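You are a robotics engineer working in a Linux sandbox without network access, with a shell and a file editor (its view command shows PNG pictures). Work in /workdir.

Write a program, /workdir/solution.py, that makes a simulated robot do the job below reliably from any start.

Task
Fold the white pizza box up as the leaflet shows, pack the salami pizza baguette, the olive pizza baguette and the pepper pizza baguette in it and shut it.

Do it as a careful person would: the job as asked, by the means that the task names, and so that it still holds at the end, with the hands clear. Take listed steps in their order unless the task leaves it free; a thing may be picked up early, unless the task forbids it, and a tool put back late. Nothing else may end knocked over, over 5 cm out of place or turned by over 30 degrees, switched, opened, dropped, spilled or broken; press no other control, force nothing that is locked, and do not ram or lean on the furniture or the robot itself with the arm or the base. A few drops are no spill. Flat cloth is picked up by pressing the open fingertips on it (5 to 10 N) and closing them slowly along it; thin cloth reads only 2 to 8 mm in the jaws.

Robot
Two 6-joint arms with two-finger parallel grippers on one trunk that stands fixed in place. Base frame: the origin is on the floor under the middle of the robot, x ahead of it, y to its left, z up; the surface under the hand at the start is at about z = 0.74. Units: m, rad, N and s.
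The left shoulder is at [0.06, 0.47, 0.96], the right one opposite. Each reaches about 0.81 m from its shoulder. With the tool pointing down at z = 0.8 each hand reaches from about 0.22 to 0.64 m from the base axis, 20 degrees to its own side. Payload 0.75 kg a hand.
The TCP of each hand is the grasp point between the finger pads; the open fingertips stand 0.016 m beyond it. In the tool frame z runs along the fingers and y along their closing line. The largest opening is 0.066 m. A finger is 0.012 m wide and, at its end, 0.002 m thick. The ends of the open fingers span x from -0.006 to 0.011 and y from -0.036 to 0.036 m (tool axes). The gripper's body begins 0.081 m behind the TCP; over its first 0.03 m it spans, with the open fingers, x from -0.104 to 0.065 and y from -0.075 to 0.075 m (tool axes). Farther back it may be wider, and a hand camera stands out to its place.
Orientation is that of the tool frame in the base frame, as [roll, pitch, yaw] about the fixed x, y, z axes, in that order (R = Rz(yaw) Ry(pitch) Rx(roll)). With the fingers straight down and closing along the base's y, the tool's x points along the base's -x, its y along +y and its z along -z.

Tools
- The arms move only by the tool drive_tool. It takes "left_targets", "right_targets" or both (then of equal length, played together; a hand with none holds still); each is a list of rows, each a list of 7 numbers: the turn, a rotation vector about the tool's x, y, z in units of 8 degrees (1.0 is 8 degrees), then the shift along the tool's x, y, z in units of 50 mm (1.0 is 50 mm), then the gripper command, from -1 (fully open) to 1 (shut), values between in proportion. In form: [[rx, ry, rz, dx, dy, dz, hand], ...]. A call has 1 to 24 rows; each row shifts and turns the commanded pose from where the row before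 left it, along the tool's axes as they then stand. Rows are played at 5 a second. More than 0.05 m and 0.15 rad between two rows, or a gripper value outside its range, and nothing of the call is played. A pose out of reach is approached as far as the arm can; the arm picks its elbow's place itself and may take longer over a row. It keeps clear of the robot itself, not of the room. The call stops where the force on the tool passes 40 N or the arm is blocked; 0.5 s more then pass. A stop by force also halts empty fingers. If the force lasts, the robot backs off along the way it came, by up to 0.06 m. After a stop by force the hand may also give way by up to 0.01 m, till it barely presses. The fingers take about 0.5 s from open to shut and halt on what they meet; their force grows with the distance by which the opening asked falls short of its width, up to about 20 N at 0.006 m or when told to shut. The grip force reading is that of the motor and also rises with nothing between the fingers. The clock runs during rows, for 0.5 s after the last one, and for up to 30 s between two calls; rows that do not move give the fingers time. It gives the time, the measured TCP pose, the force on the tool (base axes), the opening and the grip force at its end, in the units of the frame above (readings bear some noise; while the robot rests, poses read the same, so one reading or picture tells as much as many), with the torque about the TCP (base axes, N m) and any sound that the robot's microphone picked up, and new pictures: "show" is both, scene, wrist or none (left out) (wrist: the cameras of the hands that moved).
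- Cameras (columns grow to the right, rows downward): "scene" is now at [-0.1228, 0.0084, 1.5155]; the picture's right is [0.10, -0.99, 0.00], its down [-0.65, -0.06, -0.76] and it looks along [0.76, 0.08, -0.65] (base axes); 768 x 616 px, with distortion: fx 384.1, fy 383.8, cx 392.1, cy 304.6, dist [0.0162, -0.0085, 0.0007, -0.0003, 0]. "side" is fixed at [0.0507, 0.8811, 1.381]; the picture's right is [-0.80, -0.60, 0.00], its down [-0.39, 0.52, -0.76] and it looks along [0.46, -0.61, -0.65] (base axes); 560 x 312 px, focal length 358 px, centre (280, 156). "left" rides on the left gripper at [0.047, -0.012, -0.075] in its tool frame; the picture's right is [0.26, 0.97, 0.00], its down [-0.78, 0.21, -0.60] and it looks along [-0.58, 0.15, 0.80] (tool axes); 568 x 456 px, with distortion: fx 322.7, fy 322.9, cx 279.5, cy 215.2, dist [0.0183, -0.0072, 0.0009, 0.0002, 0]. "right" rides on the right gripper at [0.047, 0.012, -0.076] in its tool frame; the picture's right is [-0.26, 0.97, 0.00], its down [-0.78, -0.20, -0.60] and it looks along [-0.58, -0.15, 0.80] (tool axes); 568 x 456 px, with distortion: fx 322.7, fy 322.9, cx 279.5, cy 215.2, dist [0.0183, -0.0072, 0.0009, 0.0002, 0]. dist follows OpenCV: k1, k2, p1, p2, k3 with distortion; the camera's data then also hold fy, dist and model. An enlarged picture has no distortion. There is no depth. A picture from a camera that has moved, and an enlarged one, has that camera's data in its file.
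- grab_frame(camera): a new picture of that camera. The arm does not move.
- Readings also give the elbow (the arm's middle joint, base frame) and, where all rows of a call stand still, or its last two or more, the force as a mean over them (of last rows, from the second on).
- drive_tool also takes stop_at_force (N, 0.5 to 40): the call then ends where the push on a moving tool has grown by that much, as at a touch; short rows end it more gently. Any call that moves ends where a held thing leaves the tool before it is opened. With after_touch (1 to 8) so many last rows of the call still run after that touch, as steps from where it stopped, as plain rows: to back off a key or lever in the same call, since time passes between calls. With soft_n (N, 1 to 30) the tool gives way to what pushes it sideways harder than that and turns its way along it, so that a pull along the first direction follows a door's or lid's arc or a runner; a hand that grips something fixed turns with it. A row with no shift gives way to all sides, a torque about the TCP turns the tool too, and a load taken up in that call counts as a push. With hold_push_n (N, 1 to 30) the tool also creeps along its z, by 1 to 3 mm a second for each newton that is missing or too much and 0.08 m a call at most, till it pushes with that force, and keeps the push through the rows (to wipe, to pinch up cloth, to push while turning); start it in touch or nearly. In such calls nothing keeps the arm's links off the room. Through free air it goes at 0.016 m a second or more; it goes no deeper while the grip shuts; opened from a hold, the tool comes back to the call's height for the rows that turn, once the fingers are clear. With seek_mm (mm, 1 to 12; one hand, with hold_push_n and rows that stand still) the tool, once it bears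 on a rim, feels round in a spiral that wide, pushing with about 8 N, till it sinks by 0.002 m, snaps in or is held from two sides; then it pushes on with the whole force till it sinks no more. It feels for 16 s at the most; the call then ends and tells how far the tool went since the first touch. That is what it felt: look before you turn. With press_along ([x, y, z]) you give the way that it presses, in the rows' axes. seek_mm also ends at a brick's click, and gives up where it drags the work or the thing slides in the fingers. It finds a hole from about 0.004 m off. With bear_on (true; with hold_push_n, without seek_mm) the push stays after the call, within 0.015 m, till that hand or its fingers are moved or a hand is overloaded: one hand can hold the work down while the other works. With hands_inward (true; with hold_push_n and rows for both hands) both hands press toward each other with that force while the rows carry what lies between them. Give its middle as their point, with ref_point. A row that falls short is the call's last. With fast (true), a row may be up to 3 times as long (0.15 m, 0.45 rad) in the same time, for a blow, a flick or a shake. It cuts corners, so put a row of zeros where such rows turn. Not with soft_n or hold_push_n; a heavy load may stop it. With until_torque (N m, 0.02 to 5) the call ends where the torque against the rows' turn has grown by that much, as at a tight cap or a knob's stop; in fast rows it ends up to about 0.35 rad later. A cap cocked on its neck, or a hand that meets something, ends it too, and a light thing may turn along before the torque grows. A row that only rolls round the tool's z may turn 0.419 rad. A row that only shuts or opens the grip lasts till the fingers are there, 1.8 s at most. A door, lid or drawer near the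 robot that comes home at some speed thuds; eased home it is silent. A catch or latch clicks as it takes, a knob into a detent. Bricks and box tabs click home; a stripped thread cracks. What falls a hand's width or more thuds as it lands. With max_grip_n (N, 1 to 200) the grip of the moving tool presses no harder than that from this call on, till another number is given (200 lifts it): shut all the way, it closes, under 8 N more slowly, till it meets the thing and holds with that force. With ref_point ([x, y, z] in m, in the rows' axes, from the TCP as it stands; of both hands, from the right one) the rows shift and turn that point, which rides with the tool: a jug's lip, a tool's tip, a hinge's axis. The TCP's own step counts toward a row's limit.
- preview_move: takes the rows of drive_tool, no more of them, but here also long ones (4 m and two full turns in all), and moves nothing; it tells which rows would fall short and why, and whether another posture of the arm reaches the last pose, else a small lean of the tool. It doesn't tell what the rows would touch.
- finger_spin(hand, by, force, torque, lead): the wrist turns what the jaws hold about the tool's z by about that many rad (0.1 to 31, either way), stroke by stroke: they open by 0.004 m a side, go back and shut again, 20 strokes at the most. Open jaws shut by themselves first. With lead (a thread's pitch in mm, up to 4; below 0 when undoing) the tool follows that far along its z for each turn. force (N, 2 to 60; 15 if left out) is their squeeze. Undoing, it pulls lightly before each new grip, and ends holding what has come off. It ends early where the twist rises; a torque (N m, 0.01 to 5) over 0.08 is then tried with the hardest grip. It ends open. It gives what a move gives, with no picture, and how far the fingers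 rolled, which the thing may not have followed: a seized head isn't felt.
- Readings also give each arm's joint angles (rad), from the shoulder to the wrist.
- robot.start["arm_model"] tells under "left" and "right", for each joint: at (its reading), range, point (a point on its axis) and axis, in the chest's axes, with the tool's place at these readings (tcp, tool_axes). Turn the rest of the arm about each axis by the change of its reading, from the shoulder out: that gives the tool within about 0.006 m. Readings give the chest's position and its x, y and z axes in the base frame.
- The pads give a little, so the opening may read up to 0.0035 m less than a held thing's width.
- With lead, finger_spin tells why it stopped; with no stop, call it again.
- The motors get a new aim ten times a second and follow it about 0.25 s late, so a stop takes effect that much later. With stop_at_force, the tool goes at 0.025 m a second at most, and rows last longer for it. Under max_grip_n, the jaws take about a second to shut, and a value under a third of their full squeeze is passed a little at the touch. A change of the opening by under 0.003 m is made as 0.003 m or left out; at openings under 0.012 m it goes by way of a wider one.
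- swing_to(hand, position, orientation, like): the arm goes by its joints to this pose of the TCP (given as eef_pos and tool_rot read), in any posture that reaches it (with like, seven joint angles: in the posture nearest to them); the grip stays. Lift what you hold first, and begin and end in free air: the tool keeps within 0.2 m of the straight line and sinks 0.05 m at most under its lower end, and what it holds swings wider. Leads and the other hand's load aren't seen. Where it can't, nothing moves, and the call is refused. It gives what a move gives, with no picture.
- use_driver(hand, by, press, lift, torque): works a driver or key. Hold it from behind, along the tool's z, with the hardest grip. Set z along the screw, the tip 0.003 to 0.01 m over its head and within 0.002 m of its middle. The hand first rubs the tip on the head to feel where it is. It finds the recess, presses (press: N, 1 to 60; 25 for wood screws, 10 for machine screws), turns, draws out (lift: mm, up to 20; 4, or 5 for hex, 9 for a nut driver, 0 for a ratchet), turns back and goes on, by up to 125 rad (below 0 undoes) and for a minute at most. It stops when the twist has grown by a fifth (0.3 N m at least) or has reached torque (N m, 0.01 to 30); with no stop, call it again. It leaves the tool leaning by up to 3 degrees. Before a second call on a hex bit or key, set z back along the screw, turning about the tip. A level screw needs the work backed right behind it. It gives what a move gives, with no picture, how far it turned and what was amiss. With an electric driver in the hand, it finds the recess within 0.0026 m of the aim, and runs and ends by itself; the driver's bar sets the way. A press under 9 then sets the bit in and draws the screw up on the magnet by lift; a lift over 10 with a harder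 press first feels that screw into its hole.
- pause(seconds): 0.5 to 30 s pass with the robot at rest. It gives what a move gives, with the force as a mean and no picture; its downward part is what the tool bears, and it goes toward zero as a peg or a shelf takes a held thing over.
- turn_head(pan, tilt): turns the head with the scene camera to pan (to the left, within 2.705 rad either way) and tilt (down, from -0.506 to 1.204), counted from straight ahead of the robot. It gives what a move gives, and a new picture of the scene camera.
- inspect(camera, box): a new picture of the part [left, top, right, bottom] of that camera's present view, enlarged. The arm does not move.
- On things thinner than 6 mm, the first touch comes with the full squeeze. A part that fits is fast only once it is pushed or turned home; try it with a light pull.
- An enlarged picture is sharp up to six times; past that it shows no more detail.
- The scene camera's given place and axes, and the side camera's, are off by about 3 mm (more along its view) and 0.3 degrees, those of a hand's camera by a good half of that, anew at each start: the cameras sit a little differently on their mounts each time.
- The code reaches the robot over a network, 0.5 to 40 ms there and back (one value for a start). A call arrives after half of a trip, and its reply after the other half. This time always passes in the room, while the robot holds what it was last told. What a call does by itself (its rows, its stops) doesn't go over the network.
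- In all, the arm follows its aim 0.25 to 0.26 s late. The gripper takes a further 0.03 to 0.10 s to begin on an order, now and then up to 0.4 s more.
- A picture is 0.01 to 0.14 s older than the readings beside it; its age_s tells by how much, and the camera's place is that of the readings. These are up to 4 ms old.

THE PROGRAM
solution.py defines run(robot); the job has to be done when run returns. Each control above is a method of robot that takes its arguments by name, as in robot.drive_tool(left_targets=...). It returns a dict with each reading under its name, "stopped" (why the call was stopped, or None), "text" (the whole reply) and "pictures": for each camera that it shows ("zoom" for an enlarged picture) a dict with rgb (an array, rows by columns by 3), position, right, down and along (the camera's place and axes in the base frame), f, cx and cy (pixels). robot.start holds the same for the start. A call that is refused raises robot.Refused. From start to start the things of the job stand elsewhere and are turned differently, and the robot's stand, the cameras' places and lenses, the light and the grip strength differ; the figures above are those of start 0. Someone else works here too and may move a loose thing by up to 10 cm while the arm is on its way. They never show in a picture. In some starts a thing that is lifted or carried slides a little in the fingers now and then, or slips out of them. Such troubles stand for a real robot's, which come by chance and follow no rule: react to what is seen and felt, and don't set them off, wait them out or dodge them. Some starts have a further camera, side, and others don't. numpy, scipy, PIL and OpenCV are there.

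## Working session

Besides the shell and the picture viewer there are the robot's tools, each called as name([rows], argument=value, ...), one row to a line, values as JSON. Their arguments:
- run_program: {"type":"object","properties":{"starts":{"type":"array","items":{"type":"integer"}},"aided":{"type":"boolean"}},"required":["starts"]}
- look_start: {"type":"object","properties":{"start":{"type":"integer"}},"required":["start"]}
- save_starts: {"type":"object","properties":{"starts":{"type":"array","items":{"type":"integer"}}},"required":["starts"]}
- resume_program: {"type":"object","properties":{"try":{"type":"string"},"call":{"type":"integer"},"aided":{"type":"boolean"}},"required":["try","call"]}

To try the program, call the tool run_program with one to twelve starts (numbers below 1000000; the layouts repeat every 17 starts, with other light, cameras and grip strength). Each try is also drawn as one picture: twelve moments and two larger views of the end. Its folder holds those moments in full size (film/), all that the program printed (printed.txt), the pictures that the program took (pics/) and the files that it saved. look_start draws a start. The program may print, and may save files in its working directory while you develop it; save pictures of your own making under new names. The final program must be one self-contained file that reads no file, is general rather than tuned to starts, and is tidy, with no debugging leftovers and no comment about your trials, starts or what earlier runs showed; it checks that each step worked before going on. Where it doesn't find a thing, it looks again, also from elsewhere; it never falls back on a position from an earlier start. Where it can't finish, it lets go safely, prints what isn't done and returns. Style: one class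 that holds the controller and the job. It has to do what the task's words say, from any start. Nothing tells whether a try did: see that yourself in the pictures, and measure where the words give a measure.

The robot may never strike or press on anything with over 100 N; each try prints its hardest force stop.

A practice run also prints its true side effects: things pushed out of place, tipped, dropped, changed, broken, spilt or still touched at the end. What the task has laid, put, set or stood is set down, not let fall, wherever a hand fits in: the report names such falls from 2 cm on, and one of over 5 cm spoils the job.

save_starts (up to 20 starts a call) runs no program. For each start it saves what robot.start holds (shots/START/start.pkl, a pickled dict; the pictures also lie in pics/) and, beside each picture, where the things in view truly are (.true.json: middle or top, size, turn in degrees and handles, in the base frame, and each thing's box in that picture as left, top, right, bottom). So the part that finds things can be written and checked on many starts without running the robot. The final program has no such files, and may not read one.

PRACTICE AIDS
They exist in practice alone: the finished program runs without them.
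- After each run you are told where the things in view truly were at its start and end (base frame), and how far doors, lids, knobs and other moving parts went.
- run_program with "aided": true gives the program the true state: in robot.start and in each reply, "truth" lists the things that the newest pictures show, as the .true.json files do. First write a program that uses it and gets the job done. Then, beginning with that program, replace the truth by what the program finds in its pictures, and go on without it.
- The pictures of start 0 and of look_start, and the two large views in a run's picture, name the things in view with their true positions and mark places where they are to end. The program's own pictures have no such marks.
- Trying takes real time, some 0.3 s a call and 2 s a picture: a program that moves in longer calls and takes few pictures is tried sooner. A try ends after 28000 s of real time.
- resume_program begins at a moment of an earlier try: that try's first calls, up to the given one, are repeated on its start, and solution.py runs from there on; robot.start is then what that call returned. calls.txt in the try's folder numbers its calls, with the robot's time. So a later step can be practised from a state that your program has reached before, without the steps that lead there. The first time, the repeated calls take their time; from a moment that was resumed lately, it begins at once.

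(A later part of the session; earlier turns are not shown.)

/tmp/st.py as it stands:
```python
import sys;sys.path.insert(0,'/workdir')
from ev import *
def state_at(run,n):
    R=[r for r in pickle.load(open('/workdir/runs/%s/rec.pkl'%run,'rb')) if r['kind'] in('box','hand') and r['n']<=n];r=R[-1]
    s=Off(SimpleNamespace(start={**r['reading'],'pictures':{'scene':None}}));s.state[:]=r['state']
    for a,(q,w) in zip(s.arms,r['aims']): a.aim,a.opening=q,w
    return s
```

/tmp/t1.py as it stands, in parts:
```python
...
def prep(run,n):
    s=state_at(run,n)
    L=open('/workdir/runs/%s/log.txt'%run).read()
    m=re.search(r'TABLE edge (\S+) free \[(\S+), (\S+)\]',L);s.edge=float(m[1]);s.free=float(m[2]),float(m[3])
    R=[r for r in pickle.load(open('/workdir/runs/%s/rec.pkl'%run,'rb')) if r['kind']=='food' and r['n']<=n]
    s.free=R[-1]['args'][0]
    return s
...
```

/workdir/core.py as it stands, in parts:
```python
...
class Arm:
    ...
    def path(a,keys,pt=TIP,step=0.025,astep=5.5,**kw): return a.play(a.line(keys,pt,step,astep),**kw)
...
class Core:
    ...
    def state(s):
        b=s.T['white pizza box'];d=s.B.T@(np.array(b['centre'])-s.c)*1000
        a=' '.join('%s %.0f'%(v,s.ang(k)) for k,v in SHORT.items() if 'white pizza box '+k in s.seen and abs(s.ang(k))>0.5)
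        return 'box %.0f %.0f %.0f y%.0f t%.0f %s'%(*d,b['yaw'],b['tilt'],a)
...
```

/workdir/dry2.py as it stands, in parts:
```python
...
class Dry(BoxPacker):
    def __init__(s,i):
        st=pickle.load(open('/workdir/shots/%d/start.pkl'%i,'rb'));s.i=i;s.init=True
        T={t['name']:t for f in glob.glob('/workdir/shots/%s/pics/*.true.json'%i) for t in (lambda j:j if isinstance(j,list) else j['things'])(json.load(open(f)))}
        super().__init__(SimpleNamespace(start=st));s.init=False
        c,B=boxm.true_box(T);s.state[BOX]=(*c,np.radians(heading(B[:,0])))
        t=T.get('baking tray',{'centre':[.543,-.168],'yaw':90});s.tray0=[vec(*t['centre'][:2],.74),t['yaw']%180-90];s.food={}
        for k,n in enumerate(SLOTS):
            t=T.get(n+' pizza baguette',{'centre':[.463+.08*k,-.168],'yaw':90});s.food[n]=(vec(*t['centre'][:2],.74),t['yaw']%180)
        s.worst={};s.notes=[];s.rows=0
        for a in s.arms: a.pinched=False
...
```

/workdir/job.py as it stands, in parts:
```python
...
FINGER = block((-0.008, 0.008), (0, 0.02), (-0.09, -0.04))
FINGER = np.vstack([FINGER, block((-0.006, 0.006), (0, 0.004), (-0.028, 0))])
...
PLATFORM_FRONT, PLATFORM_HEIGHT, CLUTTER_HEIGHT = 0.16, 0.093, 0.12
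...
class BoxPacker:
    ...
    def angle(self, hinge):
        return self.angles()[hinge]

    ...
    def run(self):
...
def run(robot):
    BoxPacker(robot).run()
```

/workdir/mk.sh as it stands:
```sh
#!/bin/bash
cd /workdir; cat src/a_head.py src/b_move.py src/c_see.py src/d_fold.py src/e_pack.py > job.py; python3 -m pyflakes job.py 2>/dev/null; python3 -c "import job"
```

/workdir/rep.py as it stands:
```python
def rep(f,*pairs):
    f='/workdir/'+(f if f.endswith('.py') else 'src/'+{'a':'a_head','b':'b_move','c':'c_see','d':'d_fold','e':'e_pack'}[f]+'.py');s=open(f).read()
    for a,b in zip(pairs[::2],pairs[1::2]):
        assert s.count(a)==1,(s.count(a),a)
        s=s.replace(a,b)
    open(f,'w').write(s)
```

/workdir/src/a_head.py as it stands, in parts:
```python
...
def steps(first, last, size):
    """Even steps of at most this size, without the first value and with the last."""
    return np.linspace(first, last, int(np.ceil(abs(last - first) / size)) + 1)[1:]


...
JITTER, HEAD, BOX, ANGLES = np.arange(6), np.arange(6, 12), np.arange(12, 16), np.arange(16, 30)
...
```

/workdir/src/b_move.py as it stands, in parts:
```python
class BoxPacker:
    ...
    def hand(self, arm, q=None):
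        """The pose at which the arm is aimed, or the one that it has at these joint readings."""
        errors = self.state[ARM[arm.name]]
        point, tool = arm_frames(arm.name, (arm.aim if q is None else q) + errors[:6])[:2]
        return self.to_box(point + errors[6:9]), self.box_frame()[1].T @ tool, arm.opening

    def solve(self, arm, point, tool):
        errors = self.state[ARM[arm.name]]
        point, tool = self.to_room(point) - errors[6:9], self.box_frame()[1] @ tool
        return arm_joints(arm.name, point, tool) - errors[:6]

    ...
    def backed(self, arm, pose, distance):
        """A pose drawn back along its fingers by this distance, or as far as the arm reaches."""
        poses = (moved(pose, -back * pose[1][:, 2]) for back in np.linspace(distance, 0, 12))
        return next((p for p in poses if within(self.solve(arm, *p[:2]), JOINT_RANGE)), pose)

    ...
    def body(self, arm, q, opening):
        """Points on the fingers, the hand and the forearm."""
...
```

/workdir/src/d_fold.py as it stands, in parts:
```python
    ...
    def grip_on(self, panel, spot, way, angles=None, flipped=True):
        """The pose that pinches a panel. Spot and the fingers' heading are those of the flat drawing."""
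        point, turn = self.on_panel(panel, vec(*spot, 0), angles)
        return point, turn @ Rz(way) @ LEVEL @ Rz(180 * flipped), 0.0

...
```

```bash
cd /workdir && cat > /tmp/show.py <<'E'
import sys;sys.path.insert(0,'/workdir')
from dry2 import *
FN=sys.argv[1];ARG=sys.argv[2];every=int(sys.argv[4]) if len(sys.argv)>4 else 3
class D2(Dry):
    def play(s,arms,courses,**k):
        import inspect
        st=inspect.stack(0);names=[f.function for f in st]
        if FN in names and 'travel' not in names and ARG in str([v for v in st[names.index(FN)].frame.f_locals.values() if isinstance(v,str)])+'-':
            for a,c in zip(arms,courses):
                if len(c)>2 or every==1:
                  for q,w in c[::-every][::-1]:
                    b=s.body(a,q,w)[2*len(FINGER):];x,y,z=(b-(0,0,.74)).T;(r,l),f=s.free,s.edge-x
                    so=[(x - PLATFORM_FRONT, z - PLATFORM_HEIGHT), (f, z), (f, z - 0.025, y - r),(f, z - CLUTTER_HEIGHT, np.minimum(y - r + 0.25, l - 0.01 - y))]
                    print(a.name[0],names[2],np.degrees(q),s.hand(a,q)[0]*1000,np.array([np.max(g,0).min() for g in so])*1000)
        return super().play(arms,courses,**k)
try: D2(int(sys.argv[3])).run()
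except SystemError: pass
E
python3 /tmp/show.py roll_wall far 5 2 | grep roll_wall | head -18; python3 /tmp/show.py drag_tray - 0 6 | head -20;  python3 /tmp/show.py fold_wing far 5 6 | head -30
```

```text
l roll_wall [ 25.  48.  73.  -0.  59. -65.] [127.  40.   8.] [212.  92. 164. 280.]
l roll_wall [ 25.  48.  73.  -0.  59. -65.] [127.  40.   8.] [212.  92. 164. 280.]
l roll_wall [ 25.  48.  73.  -0.  59. -65.] [127.  40.   8.] [212.  92. 164. 280.]
l roll_wall [ 26.  44.  79.  -2.  52. -62.] [123.  40.  10.] [211.  92. 164. 280.]
l roll_wall [ 28.  40.  88.  -8.  41. -56.] [122.  40.  13.] [205.  89. 164. 287.]
l roll_wall [ 30.  37.  96. -19.  31. -45.] [121.  40.  15.] [194.  81. 164. 289.]
l roll_wall [ 32.  35. 102. -39.  23. -24.] [120.  40.  18.] [183.  69. 164. 296.]
l roll_wall [ 34.  34. 108. -73.  20.  10.] [119.  40.  21.] [166.  55. 164. 298.]
l roll_wall [  36.   35.  113. -103.   25.   42.] [117.  40.  23.] [151.  41. 164. 303.]
l roll_wall [  38.   37.  116. -120.   34.   60.] [114.  40.  25.] [133.  26. 164. 307.]
l roll_wall [  36.   34.  113. -100.   24.   38.] [117.  40.  28.] [151.  47. 164. 301.]
l roll_wall [ 33.  33. 108. -65.  20.   2.] [119.  40.  30.] [173.  67. 164. 299.]
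l roll_wall [ 32.  33. 104. -43.  23. -21.] [119.  40.  36.] [185.  82. 164. 295.]
l roll_wall [ 30.  33.  96. -17.  35. -47.] [121.  40.  47.] [207. 112. 164. 293.]
l roll_wall [ 28.  36.  85.  -6.  50. -59.] [122.  40.  57.] [220. 136. 164. 288.]
l roll_wall [ 26.  41.  73.   0.  66. -64.] [123.  40.  68.] [233. 152. 164. 280.]
l roll_wall [ 25.  48.  73.  -0.  59. -65.] [127.  40.   8.] [212.  92. 164. 280.]
l roll_wall [ 25.  47.  74.  -0.  58. -65.] [124.  40.   8.] [212.  92. 164. 280.]
r arrive [39. 61. 41.  0. 78. 38.] [  97. -345.   32.] [173. 116.  91.  72.]
r drag_tray [39. 63. 41.  0. 76. 38.] [  97. -345.   12.] [167.  96.  71.  72.]
r shift [42. 61. 45.  0. 74. 41.] [  70. -323.   12.] [170.  96.  71.  93.]
r shift [47. 60. 48.  0. 72. 46.] [  39. -297.   12.] [165.  96.  71. 112.]
r shift [51. 59. 49.  0. 72. 50.] [   7. -271.   12.] [159.  96.  71. 119.]
r shift [55. 60. 48.  0. 72. 54.] [ -25. -245.   12.] [152.  96.  71. 125.]
r shift [55. 55. 46. -0. 79. 54.] [ -25. -245.   72.] [167. 156. 131. 158.]
r arrive [ 56.  55.  55. -15.  62.  62.] [  13. -244.   32.] [156.  95.  70.  72.]
r drag_tray [ 56.  57.  55. -15.  60.  62.] [  13. -244.   12.] [147.  75.  50.  72.]
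r shift [ 53.  57.  56. -15.  58.  59.] [  40. -266.   12.] [157.  75.  50.  50.]
r shift [ 49.  57.  56. -14.  57.  54.] [  71. -292.   12.] [164.  75.  50.  24.]
r shift [ 45.  57.  55. -13.  57.  50.] [ 103. -318.   12.] [170.  75.  50.  -2.]
r shift [ 40.  59.  52. -12.  58.  45.] [ 135. -344.   12.] [176.  75.  50. -24.]
r shift [ 40.  54.  50. -11.  64.  43.] [ 135. -344.   72.] [199. 135. 110.  36.]
The box is folded, packed and shut.
l arrive [ -3.  27.  80.  29.  76. -10.] [126. 221. 181.] [281. 231. 390. 153.]
l pinch [ -3.  27.  80.  29.  76. -10.] [126. 221. 181.] [281. 231. 390. 153.]
l crease [ -2.  29.  77.  28.  79. -17.] [125. 218. 182.] [281. 232. 382. 153.]
l crease [  1.  31.  71.  24.  85. -36.] [122. 210. 187.] [283. 241. 363. 165.]
l crease [  4.  30.  70.  17.  87. -55.] [115. 204. 190.] [292. 257. 324. 196.]
l crease [  8.  25.  76.   9.  81. -73.] [106. 200. 192.] [283. 266. 298. 222.]
l crease [ 12.  17.  88.   2.  68. -90.] [ 96. 200. 192.] [254. 271. 287. 228.]
l crease [  12.    9.  103.    2.   52. -111.] [ 87. 204. 190.] [222. 259. 301. 219.]
l crease [   8.    4.  114.   14.   38. -146.] [ 81. 210. 186.] [187. 235. 340. 186.]
l crease [  10.    5.  111.    8.   42. -132.] [ 83. 208. 188.] [198. 243. 325. 196.]
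l crease [  13.   12.   98.   -0.   57. -103.] [ 90. 202. 191.] [230. 266. 292. 224.]
l crease [ 11.  20.  84.   4.  73. -85.] [ 99. 200. 192.] [267. 270. 290. 227.]
l let_go [ 11.  20.  84.   4.  73. -85.] [ 99. 200. 192.] [267. 270. 290. 227.]
l let_go [ 10.  17.  74.   4.  86. -84.] [ 97. 206. 267.] [268. 345. 346. 225.]
The box is folded, packed and shut.
```

```bash
cd /workdir && python3 - <<'E'
from rep import rep
rep('d','for lean in steps(first, last, 4)], hold_push_n=6)','for lean in steps(first, last, 2.4)], hold_push_n=6)')
E
./mk.sh; cd /tmp; cat > t3.py <<'E'
from t1 import *
for run,n in (('065_start18',400),('065_start19',360),('065_start20',366),('065_start22',395),('065_start23',375),('065_start24',387),('065_start29',410)):
    s=prep(run,n);s.state[BOX[3]]=-0.03;out=[]
    for a in (0,100,140,146,150):
        p=s.grip_on('far wing',(0.1255,0.3215),-90-np.clip(a/4,0,28),{'far wing':a});out.append(np.degrees(s.solve(s.left,*p[:2]))[2:])
        if a==0: out.append(np.degrees(s.solve(s.left,*s.backed(s.left,p,0.055)[:2]))[2:3])
    print(run,s.state[BOX]*1000,np.array([s.angle(k) for k in('back wall','lid')]),*out)
E
python3 t3.py
```

```text
065_start18 [415. 198. 740. -30.] [39. 14.] [ 72.  35.  85. -20.] [65.] [  86.   12.   71. -103.] [ 108.   26.   47. -154.] [ 110.   31.   45. -164.] [ 112.   35.   44. -172.]
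065_start19 [408. 172. 740. -30.] [40. 11.] [ 78.  38.  81. -21.] [72.] [  90.   15.   68. -102.] [ 112.   29.   44. -153.] [ 114.   34.   42. -164.] [ 115.   38.   41. -172.]
065_start20 [414. 181. 740. -30.] [39. 11.] [ 75.  46.  82. -22.] [68.] [  88.   24.   68. -105.] [ 110.   39.   44. -156.] [ 112.   44.   43. -167.] [ 114.   48.   42. -175.]
065_start22 [407. 182. 740. -30.] [38. 13.] [ 76.  37.  83. -23.] [69.] [  89.   14.   69. -105.] [ 111.   29.   45. -157.] [ 113.   34.   44. -168.] [ 114.   38.   43. -175.]
065_start23 [412. 174. 740. -30.] [39. 13.] [ 75.  35.  83. -20.] [69.] [  88.   12.   70. -102.] [ 110.   25.   45. -152.] [ 112.   31.   43. -163.] [ 113.   35.   42. -171.]
065_start24 [440. 184. 740. -30.] [41.  7.] [ 66.  41.  85. -25.] [58.] [  82.   19.   70. -110.] [ 105.   34.   46. -162.] [ 107.   39.   45. -173.] [ 108.   43.   44. -181.]
065_start29 [416. 181. 740. -30.] [37. 14.] [ 78.  38.  78. -25.] [71.] [  90.   15.   65. -107.] [ 112.   30.   41. -158.] [ 114.   36.   39. -169.] [ 115.   39.   38. -177.]
```

```bash
cd /workdir && python3 - <<'E'
from rep import rep
rep('a','np.radians([0, 1, 0, 0, 2, 7])','np.radians([0, 1, 0, 0, 2, 12])')
E
./mk.sh; echo '{"until":13,"oracle":false,"misses":5,"film":["shut_lid"]}' > dev.json; cat solution.py
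```

```text
import sys; sys.path.insert(0,'/workdir')
from wrap import run
```

run_program(starts=[34,35,36,37,38,39,40,41,42,43,44,46], aided=true)

```text
start 34: the program ran to its end; ended at 1014 s after 445 calls; force stops 0; side effects: pizza carton inner is still touched; pizza carton left front ear is still touched; picture: runs/066_start34/film.png
truly, at the start (base frame, m): white pizza box middle [0.511, 0.233, 0.741], turned 8.0 degrees; salami pizza baguette middle [0.472, -0.099, 0.754], turned -87.0 degrees; white pizza box inside top [0.51, 0.234, 0.743], turned 8.0 degrees; olive pizza baguette middle [0.552, -0.1, 0.754], turned -89.0 degrees; pepper pizza baguette middle [0.633, -0.101, 0.754], turned -91.0 degrees; white pizza box left front ear middle [0.399, 0.084, 0.741], turned to -0.0 degrees (shut 90.0, open 0.0); white pizza box left side middle [0.381, 0.215, 0.741], turned to 0.0 degrees (shut 90.0, open 0.0); baking tray middle [0.552, -0.1, 0.746], turned -89.0 degrees; white pizza box inner wall middle [0.536, 0.048, 0.741], turned to 0.0 degrees (shut 90.0, open 0.0); white pizza box wall top middle [0.532, 0.075, 0.741], turned to -0.0 degrees (shut 90.0, open 0.0); white pizza box left back ear middle [0.363, 0.344, 0.741], turned to 0.0 degrees (shut 90.0, open 0.0); white pizza box front wall middle [0.529, 0.103, 0.741], turned to -0.0 degrees (shut 90.0, open 0.0); white pizza box back wall middle [0.493, 0.363, 0.741], turned to -0.0 degrees (shut 90.0, open 0.0); blue t-shirt middle [0.54, -0.395, 0.779], its own corners (two of the hem, then the upper outer ends) [[0.459, -0.39, 0.746], [0.535, -0.372, 0.745], [0.557, -0.493, 0.745], [0.479, -0.322, 0.747]], the middle of its top edge [0.632, -0.448, 0.746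], 17% lying open; white pizza box left lid wing middle [0.355, 0.474, 0.741], turned to 0.0 degrees (shut 90.0, open 0.0); white tub middle [0.531, -0.405, 0.777], turned -90.0 degrees
truly, at the end (base frame, m): white pizza box middle [0.373, 0.104, 0.743], turned 19.0 degrees; salami pizza baguette middle [0.473, -0.099, 0.754], turned -87.0 degrees; white pizza box inside top [0.373, 0.106, 0.744], turned 19.0 degrees; olive pizza baguette middle [0.553, -0.101, 0.754], turned -89.0 degrees; pepper pizza baguette middle [0.633, -0.102, 0.754], turned -91.0 degrees; white pizza box left front ear middle [0.321, -0.009, 0.769], turned to 115.7 degrees (shut 90.0, open 0.0); white pizza box left side middle [0.267, 0.067, 0.762], turned to 78.9 degrees (shut 90.0, open 0.0); white pizza box inner wall middle [0.41, -0.006, 0.789], turned to 29.6 degrees (shut 90.0, open 0.0); white pizza box front wall middle [0.414, -0.014, 0.761], turned to 40.6 degrees (shut 90.0, open 0.0); white pizza box wall top middle [0.419, -0.029, 0.78], turned to 91.4 degrees (shut 90.0, open 0.0); white pizza box right front ear middle [0.479, 0.036, 0.773], turned to 97.0 degrees (shut 90.0, open 0.0); white pizza box left back ear middle [0.257, 0.176, 0.766], turned to 84.1 degrees (shut 90.0, open 0.0); white pizza box right side middle [0.473, 0.14, 0.772], turned to 88.1 degrees (shut 90.0, open 0.0); white pizza box back wall middle [0.33, 0.228, 0.741], turned to 1.1 degrees (shut 90.0, open 0.0); white pizza box right back ear middle [0.412, 0.231, 0.77], turned to 84.5 degrees (shut 90.0, open 0.0); baking tray middle [0.553, -0.101, 0.746], turned -89.0 degrees
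truly, parts that move: white pizza box left front ear turns from 90 (shut) to 0 (open) degrees: -0 at the start, -7.4 to 160.2 on the way, 115.7 at the end; white pizza box left side turns from 90 (shut) to 0 (open) degrees: 0 at the start, 0 to 139.4 on the way, 78.9 at the end; white pizza box inner wall turns from 90 (shut) to 0 (open) degrees: 0 at the start, 0 to 39.4 on the way, 29.6 at the end; white pizza box wall top turns from 90 (shut) to 0 (open) degrees: -0 at the start, -0.2 to 95 on the way, 91.4 at the end; white pizza box left back ear turns from 90 (shut) to 0 (open) degrees: 0 at the start, -7.7 to 150.6 on the way, 84.1 at the end; white pizza box front wall turns from 90 (shut) to 0 (open) degrees: -0 at the start, -0.7 to 91.2 on the way, 40.6 at the end; white pizza box back wall turns from 90 (shut) to 0 (open) degrees: -0 at the start, -0.4 to 14.4 on the way, 1.1 at the end; white pizza box left lid wing turns from 90 (shut) to 0 (open) degrees: 0 at the start, 0 to 0.1 on the way, 0 at the end
Trying to raise the near side wall: the left hand doesn't hold the card.
Trying to raise the far side wall: the arm was stopped: stopped in row 2 (left hand): the held thing left the tool; the commanded pose is now the measured one.
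Trying to lock the front wall: the box can't be made out.
Trying to raise the lid: the box can't be made out.
Trying to raise the lid: the box can't be made out.
Trying to raise the lid: the right hand doesn't hold the card.
dev stop at call 445

start 35: the program ran to its end; ended at 1983 s after 983 calls; force stops 0; side effects: pizza carton left side is still touched; pizza carton roll is still touched; picture: runs/066_start35/film.png
truly, at the start (base frame, m): white pizza box middle [0.499, 0.318, 0.741], turned 11.0 degrees; salami pizza baguette middle [0.351, -0.031, 0.754], turned -88.0 degrees; white pizza box inside top [0.499, 0.32, 0.743], turned 11.0 degrees; olive pizza baguette middle [0.431, -0.033, 0.754], turned -90.0 degrees; pepper pizza baguette middle [0.511, -0.035, 0.754], turned -92.0 degrees; baking tray middle [0.431, -0.033, 0.746], turned -90.0 degrees; white pizza box left front ear middle [0.396, 0.164, 0.741], turned to -0.0 degrees (shut 90.0, open 0.0); white pizza box left side middle [0.37, 0.294, 0.741], turned to 0.0 degrees (shut 90.0, open 0.0); white pizza box left back ear middle [0.346, 0.422, 0.741], turned to 0.0 degrees (shut 90.0, open 0.0); white pizza box inner wall middle [0.535, 0.135, 0.741], turned to 0.0 degrees (shut 90.0, open 0.0); white pizza box wall top middle [0.529, 0.162, 0.741], turned to -0.0 degrees (shut 90.0, open 0.0); blue t-shirt middle [0.49, -0.295, 0.779], its own corners (two of the hem, then the upper outer ends) [[0.409, -0.29, 0.746], [0.485, -0.272, 0.745], [0.506, -0.393, 0.745], [0.429, -0.222, 0.747]], the middle of its top edge [0.582, -0.348, 0.746], 17% lying open; white pizza box back wall middle [0.474, 0.447, 0.741], turned to -0.0 degrees (shut 90.0, open 0.0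); white pizza box front wall middle [0.524, 0.189, 0.741], turned to -0.0 degrees (shut 90.0, open 0.0); white tub middle [0.481, -0.305, 0.777], turned -90.0 degrees; white pizza box left lid wing middle [0.331, 0.551, 0.741], turned to 0.0 degrees (shut 90.0, open 0.0)
truly, at the end (base frame, m): white pizza box middle [0.412, 0.196, 0.741], turned 0.0 degrees; salami pizza baguette middle [0.482, 0.196, 0.753], turned -91.0 degrees; white pizza box inside top [0.412, 0.198, 0.743], turned 0.0 degrees; olive pizza baguette middle [0.428, 0.19, 0.753], turned -91.0 degrees; pepper pizza baguette middle [0.36, 0.195, 0.753], turned -89.0 degrees; white pizza box left side middle [0.305, 0.195, 0.766], turned to 89.2 degrees (shut 90.0, open 0.0); white pizza box left front ear middle [0.335, 0.092, 0.766], turned to 89.6 degrees (shut 90.0, open 0.0); white pizza box inner wall middle [0.413, 0.096, 0.766], turned to 89.2 degrees (shut 90.0, open 0.0); white pizza box wall top middle [0.413, 0.092, 0.791], turned to 90.0 degrees (shut 90.0, open 0.0); white pizza box front wall middle [0.413, 0.089, 0.766], turned to 89.4 degrees (shut 90.0, open 0.0); white pizza box left back ear middle [0.332, 0.299, 0.766], turned to 90.0 degrees (shut 90.0, open 0.0); white pizza box right front ear middle [0.491, 0.093, 0.766], turned to 89.6 degrees (shut 90.0, open 0.0); white pizza box lid flap middle [0.41, 0.498, 0.928], turned to 23.0 degrees (shut 90.0, open 0.0); white pizza box back wall middle [0.412, 0.322, 0.756], turned to 35.9 degrees (shut 90.0, open 0.0); baking tray middle [0.43, -0.036, 0.746], turned -94.0 degrees; white pizza box right side middle [0.519, 0.197, 0.766], turned to 89.2 degrees (shut 90.0, open 0.0)
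truly, parts that move: white pizza box left front ear turns from 90 (shut) to 0 (open) degrees: -0 at the start, -9 to 157.8 on the way, 89.6 at the end; white pizza box left side turns from 90 (shut) to 0 (open) degrees: 0 at the start, 0 to 140.2 on the way, 89.2 at the end; white pizza box left back ear turns from 90 (shut) to 0 (open) degrees: 0 at the start, -9.3 to 150.5 on the way, 90 at the end; white pizza box inner wall turns from 90 (shut) to 0 (open) degrees: 0 at the start, 0 to 110.4 on the way, 89.2 at the end; white pizza box wall top turns from 90 (shut) to 0 (open) degrees: -0 at the start, -0.1 to 97.4 on the way, 90 at the end; white pizza box back wall turns from 90 (shut) to 0 (open) degrees: -0 at the start, -1 to 91 on the way, 35.9 at the end; white pizza box front wall turns from 90 (shut) to 0 (open) degrees: -0 at the start, -0 to 91.3 on the way, 89.4 at the end; white pizza box left lid wing turns from 90 (shut) to 0 (open) degrees: 0 at the start, 0 to 144.2 on the way, 82.8 at the end
Trying to raise the near side wall: the arm was stopped: stopped in row 8 (left hand): the held thing left the tool; the commanded pose is now the measured one.
Trying to raise the near side wall: the left hand doesn't hold the card.
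Trying to raise the far side wall: the arm was stopped: stopped in row 7 (left hand): the held thing left the tool; the commanded pose is now the measured one.
Trying to shut the lid: the lid catches.
Trying to fold the near wing in: the arm was stopped: stopped in row 16 (left hand): the held thing left the tool; the commanded pose is now the measured one.
Trying to fold the near wing in: could not raise the lid.
dev stop at call 983

start 36: the program ran to its end; ended at 626 s after 297 calls; force stops 0; side effects: none; picture: runs/066_start36/film.png
truly, at the start (base frame, m): white pizza box middle [0.461, 0.281, 0.741], turned -3.0 degrees; salami pizza baguette middle [0.536, -0.107, 0.754], turned 87.0 degrees; white pizza box inside top [0.461, 0.283, 0.743], turned -3.0 degrees; olive pizza baguette middle [0.456, -0.097, 0.754], turned 85.0 degrees; pepper pizza baguette middle [0.377, -0.086, 0.754], turned 83.0 degrees; baking tray middle [0.456, -0.097, 0.746], turned 85.0 degrees; white pizza box inner wall middle [0.453, 0.095, 0.741], turned to 0.0 degrees (shut 90.0, open 0.0); white pizza box wall top middle [0.454, 0.122, 0.741], turned to -0.0 degrees (shut 90.0, open 0.0); white pizza box left front ear middle [0.324, 0.155, 0.741], turned to -0.0 degrees (shut 90.0, open 0.0); white pizza box front wall middle [0.455, 0.15, 0.741], turned to -0.0 degrees (shut 90.0, open 0.0); white pizza box left side middle [0.33, 0.287, 0.741], turned to 0.0 degrees (shut 90.0, open 0.0); white pizza box left back ear middle [0.336, 0.418, 0.741], turned to 0.0 degrees (shut 90.0, open 0.0); white pizza box right front ear middle [0.586, 0.143, 0.741], turned to -0.0 degrees (shut 90.0, open 0.0); white pizza box back wall middle [0.467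, 0.412, 0.741], turned to 0.0 degrees (shut 90.0, open 0.0); white pizza box right side middle [0.592, 0.275, 0.741], turned to 0.0 degrees (shut 90.0, open 0.0); blue t-shirt middle [0.49, -0.395, 0.779], its own corners (two of the hem, then the upper outer ends) [[0.409, -0.39, 0.746], [0.485, -0.372, 0.745], [0.506, -0.493, 0.745], [0.429, -0.322, 0.747]], the middle of its top edge [0.582, -0.448, 0.746], 17% lying open
truly, at the end (base frame, m): white pizza box middle [0.341, 0.258, 0.741], turned -8.0 degrees; salami pizza baguette middle [0.536, -0.107, 0.754], turned 87.0 degrees; white pizza box inside top [0.342, 0.259, 0.743], turned -8.0 degrees; olive pizza baguette middle [0.456, -0.097, 0.754], turned 85.0 degrees; pepper pizza baguette middle [0.377, -0.086, 0.754], turned 83.0 degrees; white pizza box left lid wing middle [0.257, 0.533, 0.742], turned to 0.2 degrees (shut 90.0, open 0.0); white pizza box lid flap middle [0.393, 0.633, 0.742], turned to 0.0 degrees (shut 90.0, open 0.0); white pizza box lid middle [0.377, 0.513, 0.742], turned to -1.2 degrees (shut 90.0, open 0.0); white pizza box left back ear middle [0.251, 0.402, 0.766], turned to -1.0 degrees (shut 90.0, open 0.0); white pizza box right lid wing middle [0.497, 0.499, 0.742], turned to 1.2 degrees (shut 90.0, open 0.0); blue t-shirt middle [0.49, -0.395, 0.779], its own corners (two of the hem, then the upper outer ends) [[0.409, -0.39, 0.746], [0.485, -0.372, 0.745], [0.506, -0.493, 0.745], [0.429, -0.322, 0.747]], the middle of its top edge [0.582, -0.448, 0.746], 17% lying open; white pizza box back wall middle [0.359, 0.388, 0.742], turned to 1.0 degrees (shut 90.0, open 0.0); white tub middle [0.481, -0.405, 0.777], turned -90.0 degrees; white pizza box right back ear middle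 [0.482, 0.37, 0.759], turned to 0.4 degrees (shut 90.0, open 0.0); green shorts middle [0.477, 0.867, 0.777], its own corners (two of the hem, then the upper outer ends) [[0.425, 0.876, 0.745], [0.43, 0.759, 0.745], [0.538, 0.744, 0.747], [0.565, 0.894, 0.747]], the middle of its top edge [0.493, 0.789, 0.745], 18% lying open; red tub middle [0.476, 0.858, 0.777], turned -90.0 degrees
truly, parts that move: white pizza box inner wall turns from 90 (shut) to 0 (open) degrees: 0 at the start, 0 to 0 on the way, -0 at the end; white pizza box wall top turns from 90 (shut) to 0 (open) degrees: -0 at the start, -0 to -0 on the way, 0 at the end; white pizza box left front ear turns from 90 (shut) to 0 (open) degrees: -0 at the start, -11.8 to 1.5 on the way, 0.7 at the end; white pizza box front wall turns from 90 (shut) to 0 (open) degrees: -0 at the start, -0 to 0.3 on the way, 0.2 at the end; white pizza box left side turns from 90 (shut) to 0 (open) degrees: 0 at the start, 0 to 141.5 on the way, 83.5 at the end; white pizza box left back ear turns from 90 (shut) to 0 (open) degrees: 0 at the start, -12.1 to 0.2 on the way, -1 at the end; white pizza box right front ear turns from 90 (shut) to 0 (open) degrees: -0 at the start, -0 to 0.1 on the way, 0 at the end; white pizza box back wall turns from 90 (shut) to 0 (open) degrees: 0 at the start, -0.1 to 13.9 on the way, 1 at the end
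Trying to raise the near side wall: the arm was stopped: stopped in row 4 (left hand): the held thing left the tool; the commanded pose is now the measured one.
Trying to raise the far side wall: the arm was stopped: stopped in row 14 (left hand): the held thing left the tool; the commanded pose is now the measured one.
Trying to raise the far side wall: the left hand doesn't hold the card.
Trying to raise the far side wall: the arm was stopped: stopped in row 5 (left hand): the held thing left the tool; the commanded pose is now the measured one.
Trying to raise the far side wall: the arm was stopped: stopped in row 8 (left hand): the held thing left the tool; the commanded pose is now the measured one.
Stopped: could not raise the far side wall. Not done: raise the far side wall, set the near side wall upright, fold the ears in, lock the front wall, raise the lid, fold the wings and the flap in, let go of the box, pack the salami baguette, pack the olive baguette, pack the pepper baguette, put the tray back, shut the lid.

start 37: the program ran to its end; ended at 657 s after 312 calls; force stops 0; side effects: none; picture: runs/066_start37/film.png
truly, at the start (base frame, m): white pizza box middle [0.459, 0.186, 0.741], turned -13.0 degrees; salami pizza baguette middle [0.436, -0.161, 0.754], turned -95.0 degrees; white pizza box inside top [0.459, 0.187, 0.743], turned -13.0 degrees; olive pizza baguette middle [0.515, -0.174, 0.754], turned -97.0 degrees; pepper pizza baguette middle [0.594, -0.187, 0.754], turned -99.0 degrees; white pizza box left front ear middle [0.302, 0.085, 0.741], turned to -0.0 degrees (shut 90.0, open 0.0); white pizza box left side middle [0.331, 0.214, 0.741], turned to 0.0 degrees (shut 90.0, open 0.0); white pizza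 box front wall middle [0.43, 0.058, 0.741], turned to -0.0 degrees (shut 90.0, open 0.0); baking tray middle [0.515, -0.174, 0.746], turned -97.0 degrees; white pizza box wall top middle [0.424, 0.03, 0.741], turned to -0.0 degrees (shut 90.0, open 0.0); white pizza box inner wall middle [0.418, 0.004, 0.741], turned to 0.0 degrees (shut 90.0, open 0.0); blue t-shirt middle [0.49, -0.445, 0.779], its own corners (two of the hem, then the upper outer ends) [[0.409, -0.44, 0.746], [0.485, -0.422, 0.745], [0.506, -0.543, 0.745], [0.429, -0.372, 0.747]], the middle of its top edge [0.582, -0.498, 0.746], 17% lying open; white tub middle [0.481, -0.455, 0.777], turned -90.0 degrees; white pizza box left back ear middle [0.36, 0.342, 0.741], turned to 0.0 degrees (shut 90.0, open 0.0); white pizza box right front ear middle [0.558, 0.028, 0.741], turned to -0.0 degrees (shut 90.0, open 0.0); white pizza box back wall middle [0.488, 0.314, 0.741], turned to -0.0 degrees (shut 90.0, open 0.0)
truly, at the end (base frame, m): white pizza box middle [0.337, 0.2, 0.741], turned 0.0 degrees; salami pizza baguette middle [0.436, -0.161, 0.754], turned -95.0 degrees; white pizza box inside top [0.337, 0.202, 0.743], turned 0.0 degrees; olive pizza baguette middle [0.515, -0.174, 0.754], turned -97.0 degrees; pepper pizza baguette middle [0.594, -0.187, 0.754], turned -99.0 degrees; white pizza box lid flap middle [0.338, 0.579, 0.742], turned to 0.1 degrees (shut 90.0, open 0.0); white pizza box lid middle [0.338, 0.457, 0.742], turned to -0.9 degrees (shut 90.0, open 0.0); white pizza box left lid wing middle [0.217, 0.461, 0.742], turned to 0.3 degrees (shut 90.0, open 0.0); blue t-shirt middle [0.49, -0.445, 0.779], its own corners (two of the hem, then the upper outer ends) [[0.409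, -0.44, 0.746], [0.485, -0.422, 0.745], [0.506, -0.543, 0.745], [0.429, -0.372, 0.747]], the middle of its top edge [0.582, -0.498, 0.746], 17% lying open; white tub middle [0.481, -0.455, 0.777], turned -90.0 degrees; white pizza box right lid wing middle [0.459, 0.46, 0.742], turned to 1.3 degrees (shut 90.0, open 0.0); green shorts middle [0.477, 0.817, 0.777], its own corners (two of the hem, then the upper outer ends) [[0.425, 0.826, 0.745], [0.43, 0.709, 0.745], [0.538, 0.694, 0.747], [0.565, 0.844, 0.747]], the middle of its top edge [0.493, 0.739, 0.745], 18% lying open; red tub middle [0.476, 0.808, 0.777], turned -90.0 degrees; white pizza box left back ear middle [0.227, 0.331, 0.766], turned to -1.0 degrees (shut 90.0, open 0.0); white pizza box back wall middle [0.338, 0.331, 0.742], turned to 0.7 degrees (shut 90.0, open 0.0)
truly, parts that move: white pizza box left front ear turns from 90 (shut) to 0 (open) degrees: -0 at the start, -8.6 to 1.1 on the way, 0.2 at the end; white pizza box left side turns from 90 (shut) to 0 (open) degrees: 0 at the start, 0 to 140 on the way, 82.6 at the end; white pizza box front wall turns from 90 (shut) to 0 (open) degrees: -0 at the start, -0 to 0.6 on the way, 0.1 at the end; white pizza box wall top turns from 90 (shut) to 0 (open) degrees: -0 at the start, -0.1 to -0 on the way, -0.1 at the end; white pizza box inner wall turns from 90 (shut) to 0 (open) degrees: 0 at the start, 0 to 0 on the way, -0 at the end; white pizza box left back ear turns from 90 (shut) to 0 (open) degrees: 0 at the start, -8.9 to 0.2 on the way, -1 at the end; white pizza box right front ear turns from 90 (shut) to 0 (open) degrees: -0 at the start, -0 to 0.6 on the way, 0.5 at the end; white pizza box back wall turns from 90 (shut) to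 0 (open) degrees: -0 at the start, -0.9 to 14 on the way, 0.7 at the end
Trying to raise the near side wall: the left hand doesn't hold the card.
Trying to raise the far side wall: the arm was stopped: stopped in row 15 (left hand): the held thing left the tool; the commanded pose is now the measured one.
Trying to raise the far side wall: the arm was stopped: stopped in row 16 (left hand): the held thing left the tool; the commanded pose is now the measured one.
Trying to raise the far side wall: the arm was stopped: stopped in row 13 (left hand): the held thing left the tool; the commanded pose is now the measured one.
Trying to raise the far side wall: the arm was stopped: stopped in row 6 (left hand): the held thing left the tool; the commanded pose is now the measured one.
Stopped: could not raise the far side wall. Not done: raise the far side wall, set the near side wall upright, fold the ears in, lock the front wall, raise the lid, fold the wings and the flap in, let go of the box, pack the salami baguette, pack the olive baguette, pack the pepper baguette, put the tray back, shut the lid.

start 38: the program ran to its end; ended at 1737 s after 875 calls; force stops 0; side effects: none; picture: runs/066_start38/film.png
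truly, at the start (base frame, m): white pizza box middle [0.505, 0.224, 0.741], turned -8.0 degrees; salami pizza baguette middle [0.416, -0.107, 0.754], turned -87.0 degrees; white pizza box inside top [0.505, 0.225, 0.743], turned -8.0 degrees; olive pizza baguette middle [0.496, -0.108, 0.754], turned -89.0 degrees; pepper pizza baguette middle [0.576, -0.11, 0.754], turned -91.0 degrees; white pizza box left side middle [0.375, 0.243, 0.741], turned to 0.0 degrees (shut 90.0, open 0.0); baking tray middle [0.496, -0.108, 0.746], turned -89.0 degrees; white pizza box left front ear middle [0.356, 0.112, 0.741], turned to -0.0 degrees (shut 90.0, open 0.0); white pizza box front wall middle [0.485, 0.094, 0.741], turned to -0.0 degrees (shut 90.0, open 0.0); white pizza box left back ear middle [0.394, 0.372, 0.741], turned to 0.0 degrees (shut 90.0, open 0.0); white pizza box inner wall middle [0.477, 0.039, 0.741], turned to 0.0 degrees (shut 90.0, open 0.0); white pizza box wall top middle [0.481, 0.066, 0.741], turned to -0.0 degrees (shut 90.0, open 0.0); blue t-shirt middle [0.49, -0.395, 0.779], its own corners (two of the hem, then the upper outer ends) [[0.409, -0.39, 0.746], [0.485, -0.372, 0.745], [0.506, -0.493, 0.745], [0.429, -0.322, 0.747]], the middle of its top edge [0.582, -0.448, 0.746], 17% lying open; white pizza box back wall middle [0.524, 0.354, 0.741], turned to -0.0 degrees (shut 90.0, open 0.0); white tub middle [0.481, -0.405, 0.777], turned -90.0 degrees; white pizza box right side middle [0.634, 0.204, 0.741], turned to 0.0 degrees (shut 90.0, open 0.0)
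truly, at the end (base frame, m): white pizza box middle [0.262, -0.787, 0.085], turned 86.0 degrees; salami pizza baguette middle [0.265, -0.808, 0.022], turned -174.0 degrees; white pizza box inside top [0.263, -0.787, 0.083], turned 86.0 degrees; olive pizza baguette middle [0.233, -0.753, 0.013], turned 165.0 degrees; pepper pizza baguette middle [0.255, -0.856, 0.013], turned -173.0 degrees; blue t-shirt middle [0.488, -0.409, 0.778], its own corners (two of the hem, then the upper outer ends) [[0.409, -0.396, 0.746], [0.485, -0.38, 0.745], [0.504, -0.501, 0.745], [0.431, -0.328, 0.747]], the middle of its top edge [0.581, -0.457, 0.746], 17% lying open; white tub middle [0.481, -0.413, 0.777], turned -91.0 degrees; green shorts middle [0.477, 0.867, 0.777], its own corners (two of the hem, then the upper outer ends) [[0.425, 0.876, 0.745], [0.43, 0.759, 0.745], [0.538, 0.744, 0.747], [0.565, 0.894, 0.747]], the middle of its top edge [0.493, 0.789, 0.745], 18% lying open; red tub middle [0.476, 0.858, 0.777], turned -90.0 degrees
truly, parts that move: white pizza box left side turns from 90 (shut) to 0 (open) degrees: 0 at the start, 0 to 137.2 on the way, 89 at the end; white pizza box left front ear turns from 90 (shut) to 0 (open) degrees: -0 at the start, -4 to 147 on the way, 89.6 at the end; white pizza box front wall turns from 90 (shut) to 0 (open) degrees: -0 at the start, -0.5 to 90.5 on the way, 89.4 at the end; white pizza box left back ear turns from 90 (shut) to 0 (open) degrees: 0 at the start, -4.2 to 150.2 on the way, 89.6 at the end; white pizza box inner wall turns from 90 (shut) to 0 (open) degrees: 0 at the start, 0 to 110.2 on the way, 93.4 at the end; white pizza box wall top turns from 90 (shut) to 0 (open) degrees: -0 at the start, -0.2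 to 97.2 on the way, 85.7 at the end; white pizza box back wall turns from 90 (shut) to 0 (open) degrees: -0 at the start, -1.2 to 90.5 on the way, 87.7 at the end; white pizza box right side turns from 90 (shut) to 0 (open) degrees: 0 at the start, 0 to 139.7 on the way, 89.6 at the end
Trying to raise the near side wall: the left hand doesn't hold the card.
Trying to fold the near wing in: the left arm finds no free way.
Trying to shut the lid: the box is not to be found.
Stopped: the box is not to be found. Not done: shut the lid.

start 39: the program ran to its end; ended at 1708 s after 835 calls; force stops 0; side effects: pizza carton left dust is still touched; pizza carton left side is still touched; picture: runs/066_start39/film.png
truly, at the start (base frame, m): white pizza box middle [0.474, 0.236, 0.741], turned -10.0 degrees; salami pizza baguette middle [0.466, -0.117, 0.754], turned -88.0 degrees; white pizza box inside top [0.475, 0.238, 0.743], turned -10.0 degrees; olive pizza baguette middle [0.546, -0.12, 0.754], turned -90.0 degrees; pepper pizza baguette middle [0.626, -0.123, 0.754], turned -92.0 degrees; white pizza box left side middle [0.345, 0.259, 0.741], turned to 0.0 degrees (shut 90.0, open 0.0); white pizza box left front ear middle [0.322, 0.128, 0.741], turned to -0.0 degrees (shut 90.0, open 0.0); white pizza box front wall middle [0.452, 0.107, 0.741], turned to -0.0 degrees (shut 90.0, open 0.0); white pizza box left back ear middle [0.368, 0.387, 0.741], turned to 0.0 degrees (shut 90.0, open 0.0); white pizza box back wall middle [0.497, 0.365, 0.741], turned to -0.0 degrees (shut 90.0, open 0.0); white pizza box wall top middle [0.447, 0.079, 0.741], turned to -0.0 degrees (shut 90.0, open 0.0); white pizza box inner wall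 middle [0.442, 0.052, 0.741], turned to 0.0 degrees (shut 90.0, open 0.0); white pizza box right side middle [0.604, 0.213, 0.741], turned to 0.0 degrees (shut 90.0, open 0.0); white pizza box right front ear middle [0.58, 0.083, 0.741], turned to -0.0 degrees (shut 90.0, open 0.0); white pizza box right back ear middle [0.626, 0.342, 0.741], turned to 0.0 degrees (shut 90.0, open 0.0); white pizza box left lid wing middle [0.4, 0.514, 0.741], turned to 0.0 degrees (shut 90.0, open 0.0)
truly, at the end (base frame, m): white pizza box middle [0.23, -0.665, 0.96], turned -135.0 degrees; salami pizza baguette middle [0.195, -0.73, 0.932], turned 150.0 degrees; olive pizza baguette middle [0.234, -0.699, 0.936], turned 148.0 degrees; pepper pizza baguette middle [0.268, -0.665, 0.949], turned 146.0 degrees; white pizza box left side middle [0.314, -0.608, 1.001], turned to 89.0 degrees (shut 90.0, open 0.0); white pizza box left lid wing middle [0.314, -0.613, 0.999], turned to 87.8 degrees (shut 90.0, open 0.0); white pizza box left front ear middle [0.235, -0.599, 1.074], turned to 89.6 degrees (shut 90.0, open 0.0); white pizza box lid middle [0.255, -0.698, 0.982], turned to 92.9 degrees (shut 90.0, open 0.0); white pizza box wall top middle [0.193, -0.669, 1.068], turned to 88.5 degrees (shut 90.0, open 0.0); white pizza box lid flap middle [0.186, -0.654, 1.047], turned to 87.1 degrees (shut 90.0, open 0.0); white pizza box inner wall middle [0.184, -0.654, 1.051], turned to 90.6 degrees (shut 90.0, open 0.0); white pizza box front wall middle [0.18, -0.652, 1.056], turned to 89.4 degrees (shut 90.0, open 0.0); white pizza box left back ear middle [0.354, -0.656, 0.915], turned to 89.8 degrees (shut 90.0, open 0.0); white pizza box back wall middle [0.302, -0.711,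 0.891], turned to 88.5 degrees (shut 90.0, open 0.0); white pizza box right front ear middle [0.129, -0.706, 1.034], turned to 89.6 degrees (shut 90.0, open 0.0); white pizza box right lid wing middle [0.174, -0.754, 0.946], turned to 87.8 degrees (shut 90.0, open 0.0)
truly, parts that move: white pizza box left side turns from 90 (shut) to 0 (open) degrees: 0 at the start, 0 to 139.8 on the way, 89 at the end; white pizza box left front ear turns from 90 (shut) to 0 (open) degrees: -0 at the start, -8.2 to 148.4 on the way, 89.6 at the end; white pizza box front wall turns from 90 (shut) to 0 (open) degrees: -0 at the start, -0.9 to 91.2 on the way, 89.4 at the end; white pizza box left back ear turns from 90 (shut) to 0 (open) degrees: 0 at the start, -8.5 to 150.6 on the way, 89.8 at the end; white pizza box back wall turns from 90 (shut) to 0 (open) degrees: -0 at the start, -0.4 to 90.5 on the way, 88.5 at the end; white pizza box wall top turns from 90 (shut) to 0 (open) degrees: -0 at the start, -0.2 to 97.3 on the way, 88.5 at the end; white pizza box inner wall turns from 90 (shut) to 0 (open) degrees: 0 at the start, 0 to 109.5 on the way, 90.6 at the end; white pizza box right side turns from 90 (shut) to 0 (open) degrees: 0 at the start, 0 to 141.9 on the way, 89.2 at the end
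Trying to raise the near side wall: the arm was stopped: stopped in row 7 (left hand): the held thing left the tool; the commanded pose is now the measured one.
Trying to raise the near side wall: the left hand doesn't hold the card.
Trying to fold the near wing in: the left arm finds no free way.
Trying to shut the lid: the box is not to be found.
Stopped: the box is not to be found. Not done: shut the lid.

start 40: the program ran to its end; ended at 1698 s after 836 calls; force stops 0; side effects: pizza carton left dust is still touched; pizza carton left side is still touched; picture: runs/066_start40/film.png
truly, at the start (base frame, m): white pizza box middle [0.462, 0.227, 0.741], turned 19.0 degrees; salami pizza baguette middle [0.414, -0.111, 0.754], turned -88.0 degrees; white pizza box inside top [0.462, 0.228, 0.743], turned 19.0 degrees; olive pizza baguette middle [0.494, -0.113, 0.754], turned -90.0 degrees; pepper pizza baguette middle [0.574, -0.116, 0.754], turned -92.0 degrees; white pizza box left side middle [0.338, 0.185, 0.741], turned to 0.0 degrees (shut 90.0, open 0.0); baking tray middle [0.494, -0.113, 0.746], turned -90.0 degrees; white pizza box left front ear middle [0.38, 0.059, 0.741], turned to 0.0 degrees (shut 90.0, open 0.0); white pizza box left back ear middle [0.297, 0.309, 0.741], turned to 0.0 degrees (shut 90.0, open 0.0); white pizza box inner wall middle [0.521, 0.05, 0.741], turned to 0.0 degrees (shut 90.0, open 0.0); white pizza box wall top middle [0.513, 0.076, 0.741], turned to -0.0 degrees (shut 90.0, open 0.0); white pizza box back wall middle [0.421, 0.351, 0.741], turned to -0.0 degrees (shut 90.0, open 0.0); white pizza box front wall middle [0.504, 0.102, 0.741], turned to -0.0 degrees (shut 90.0,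 open 0.0); blue t-shirt middle [0.49, -0.395, 0.779], its own corners (two of the hem, then the upper outer ends) [[0.409, -0.39, 0.746], [0.485, -0.372, 0.745], [0.506, -0.493, 0.745], [0.429, -0.322, 0.747]], the middle of its top edge [0.582, -0.448, 0.746], 17% lying open; white pizza box left lid wing middle [0.264, 0.435, 0.741], turned to 0.0 degrees (shut 90.0, open 0.0); white tub middle [0.481, -0.405, 0.777], turned -90.0 degrees
truly, at the end (base frame, m): white pizza box middle [0.229, -0.661, 0.957], turned -136.0 degrees; salami pizza baguette middle [0.198, -0.728, 0.922], turned 151.0 degrees; white pizza box inside top [0.231, -0.663, 0.957], turned -136.0 degrees; olive pizza baguette middle [0.234, -0.695, 0.933], turned 150.0 degrees; pepper pizza baguette middle [0.268, -0.662, 0.946], turned 149.0 degrees; white pizza box left side middle [0.314, -0.607, 1.0], turned to 89.0 degrees (shut 90.0, open 0.0); white pizza box left lid wing middle [0.314, -0.612, 0.998], turned to 87.8 degrees (shut 90.0, open 0.0); white pizza box left front ear middle [0.235, -0.599, 1.073], turned to 89.6 degrees (shut 90.0, open 0.0); white pizza box wall top middle [0.192, -0.668, 1.065], turned to 86.1 degrees (shut 90.0, open 0.0); white pizza box lid flap middle [0.186, -0.653, 1.045], turned to 86.4 degrees (shut 90.0, open 0.0); white pizza box inner wall middle [0.184, -0.652, 1.049], turned to 93.1 degrees (shut 90.0, open 0.0); white pizza box lid middle [0.254, -0.696, 0.978], turned to 93.4 degrees (shut 90.0, open 0.0); white pizza box front wall middle [0.179, -0.65, 1.054], turned to 89.4 degrees (shut 90.0, open 0.0); white pizza box left back ear middle [0.354, -0.653, 0.913], turned to 89.7 degrees (shut 90.0, open 0.0); white pizza box back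 wall middle [0.302, -0.707, 0.887], turned to 87.8 degrees (shut 90.0, open 0.0); white pizza box right front ear middle [0.128, -0.703, 1.03], turned to 89.6 degrees (shut 90.0, open 0.0)
truly, parts that move: white pizza box left side turns from 90 (shut) to 0 (open) degrees: 0 at the start, 0 to 140.5 on the way, 89 at the end; white pizza box left front ear turns from 90 (shut) to 0 (open) degrees: 0 at the start, -9.5 to 145 on the way, 89.6 at the end; white pizza box left back ear turns from 90 (shut) to 0 (open) degrees: 0 at the start, -9.9 to 149.7 on the way, 89.7 at the end; white pizza box inner wall turns from 90 (shut) to 0 (open) degrees: 0 at the start, 0 to 111.4 on the way, 93.1 at the end; white pizza box wall top turns from 90 (shut) to 0 (open) degrees: -0 at the start, -0.2 to 97.4 on the way, 86.1 at the end; white pizza box back wall turns from 90 (shut) to 0 (open) degrees: -0 at the start, -1.1 to 90.5 on the way, 87.8 at the end; white pizza box front wall turns from 90 (shut) to 0 (open) degrees: -0 at the start, -0.2 to 91.3 on the way, 89.4 at the end; white pizza box left lid wing turns from 90 (shut) to 0 (open) degrees: 0 at the start, 0 to 145.6 on the way, 87.8 at the end
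Trying to raise the far side wall: the arm was stopped: stopped in row 17 (left hand): the held thing left the tool; the commanded pose is now the measured one.
Trying to raise the far side wall: the left hand doesn't hold the card.
Trying to raise the far side wall: the left hand doesn't hold the card.
Trying to fold the near wing in: the left arm finds no free way.
Trying to fold the near wing in: the left arm finds no free way.
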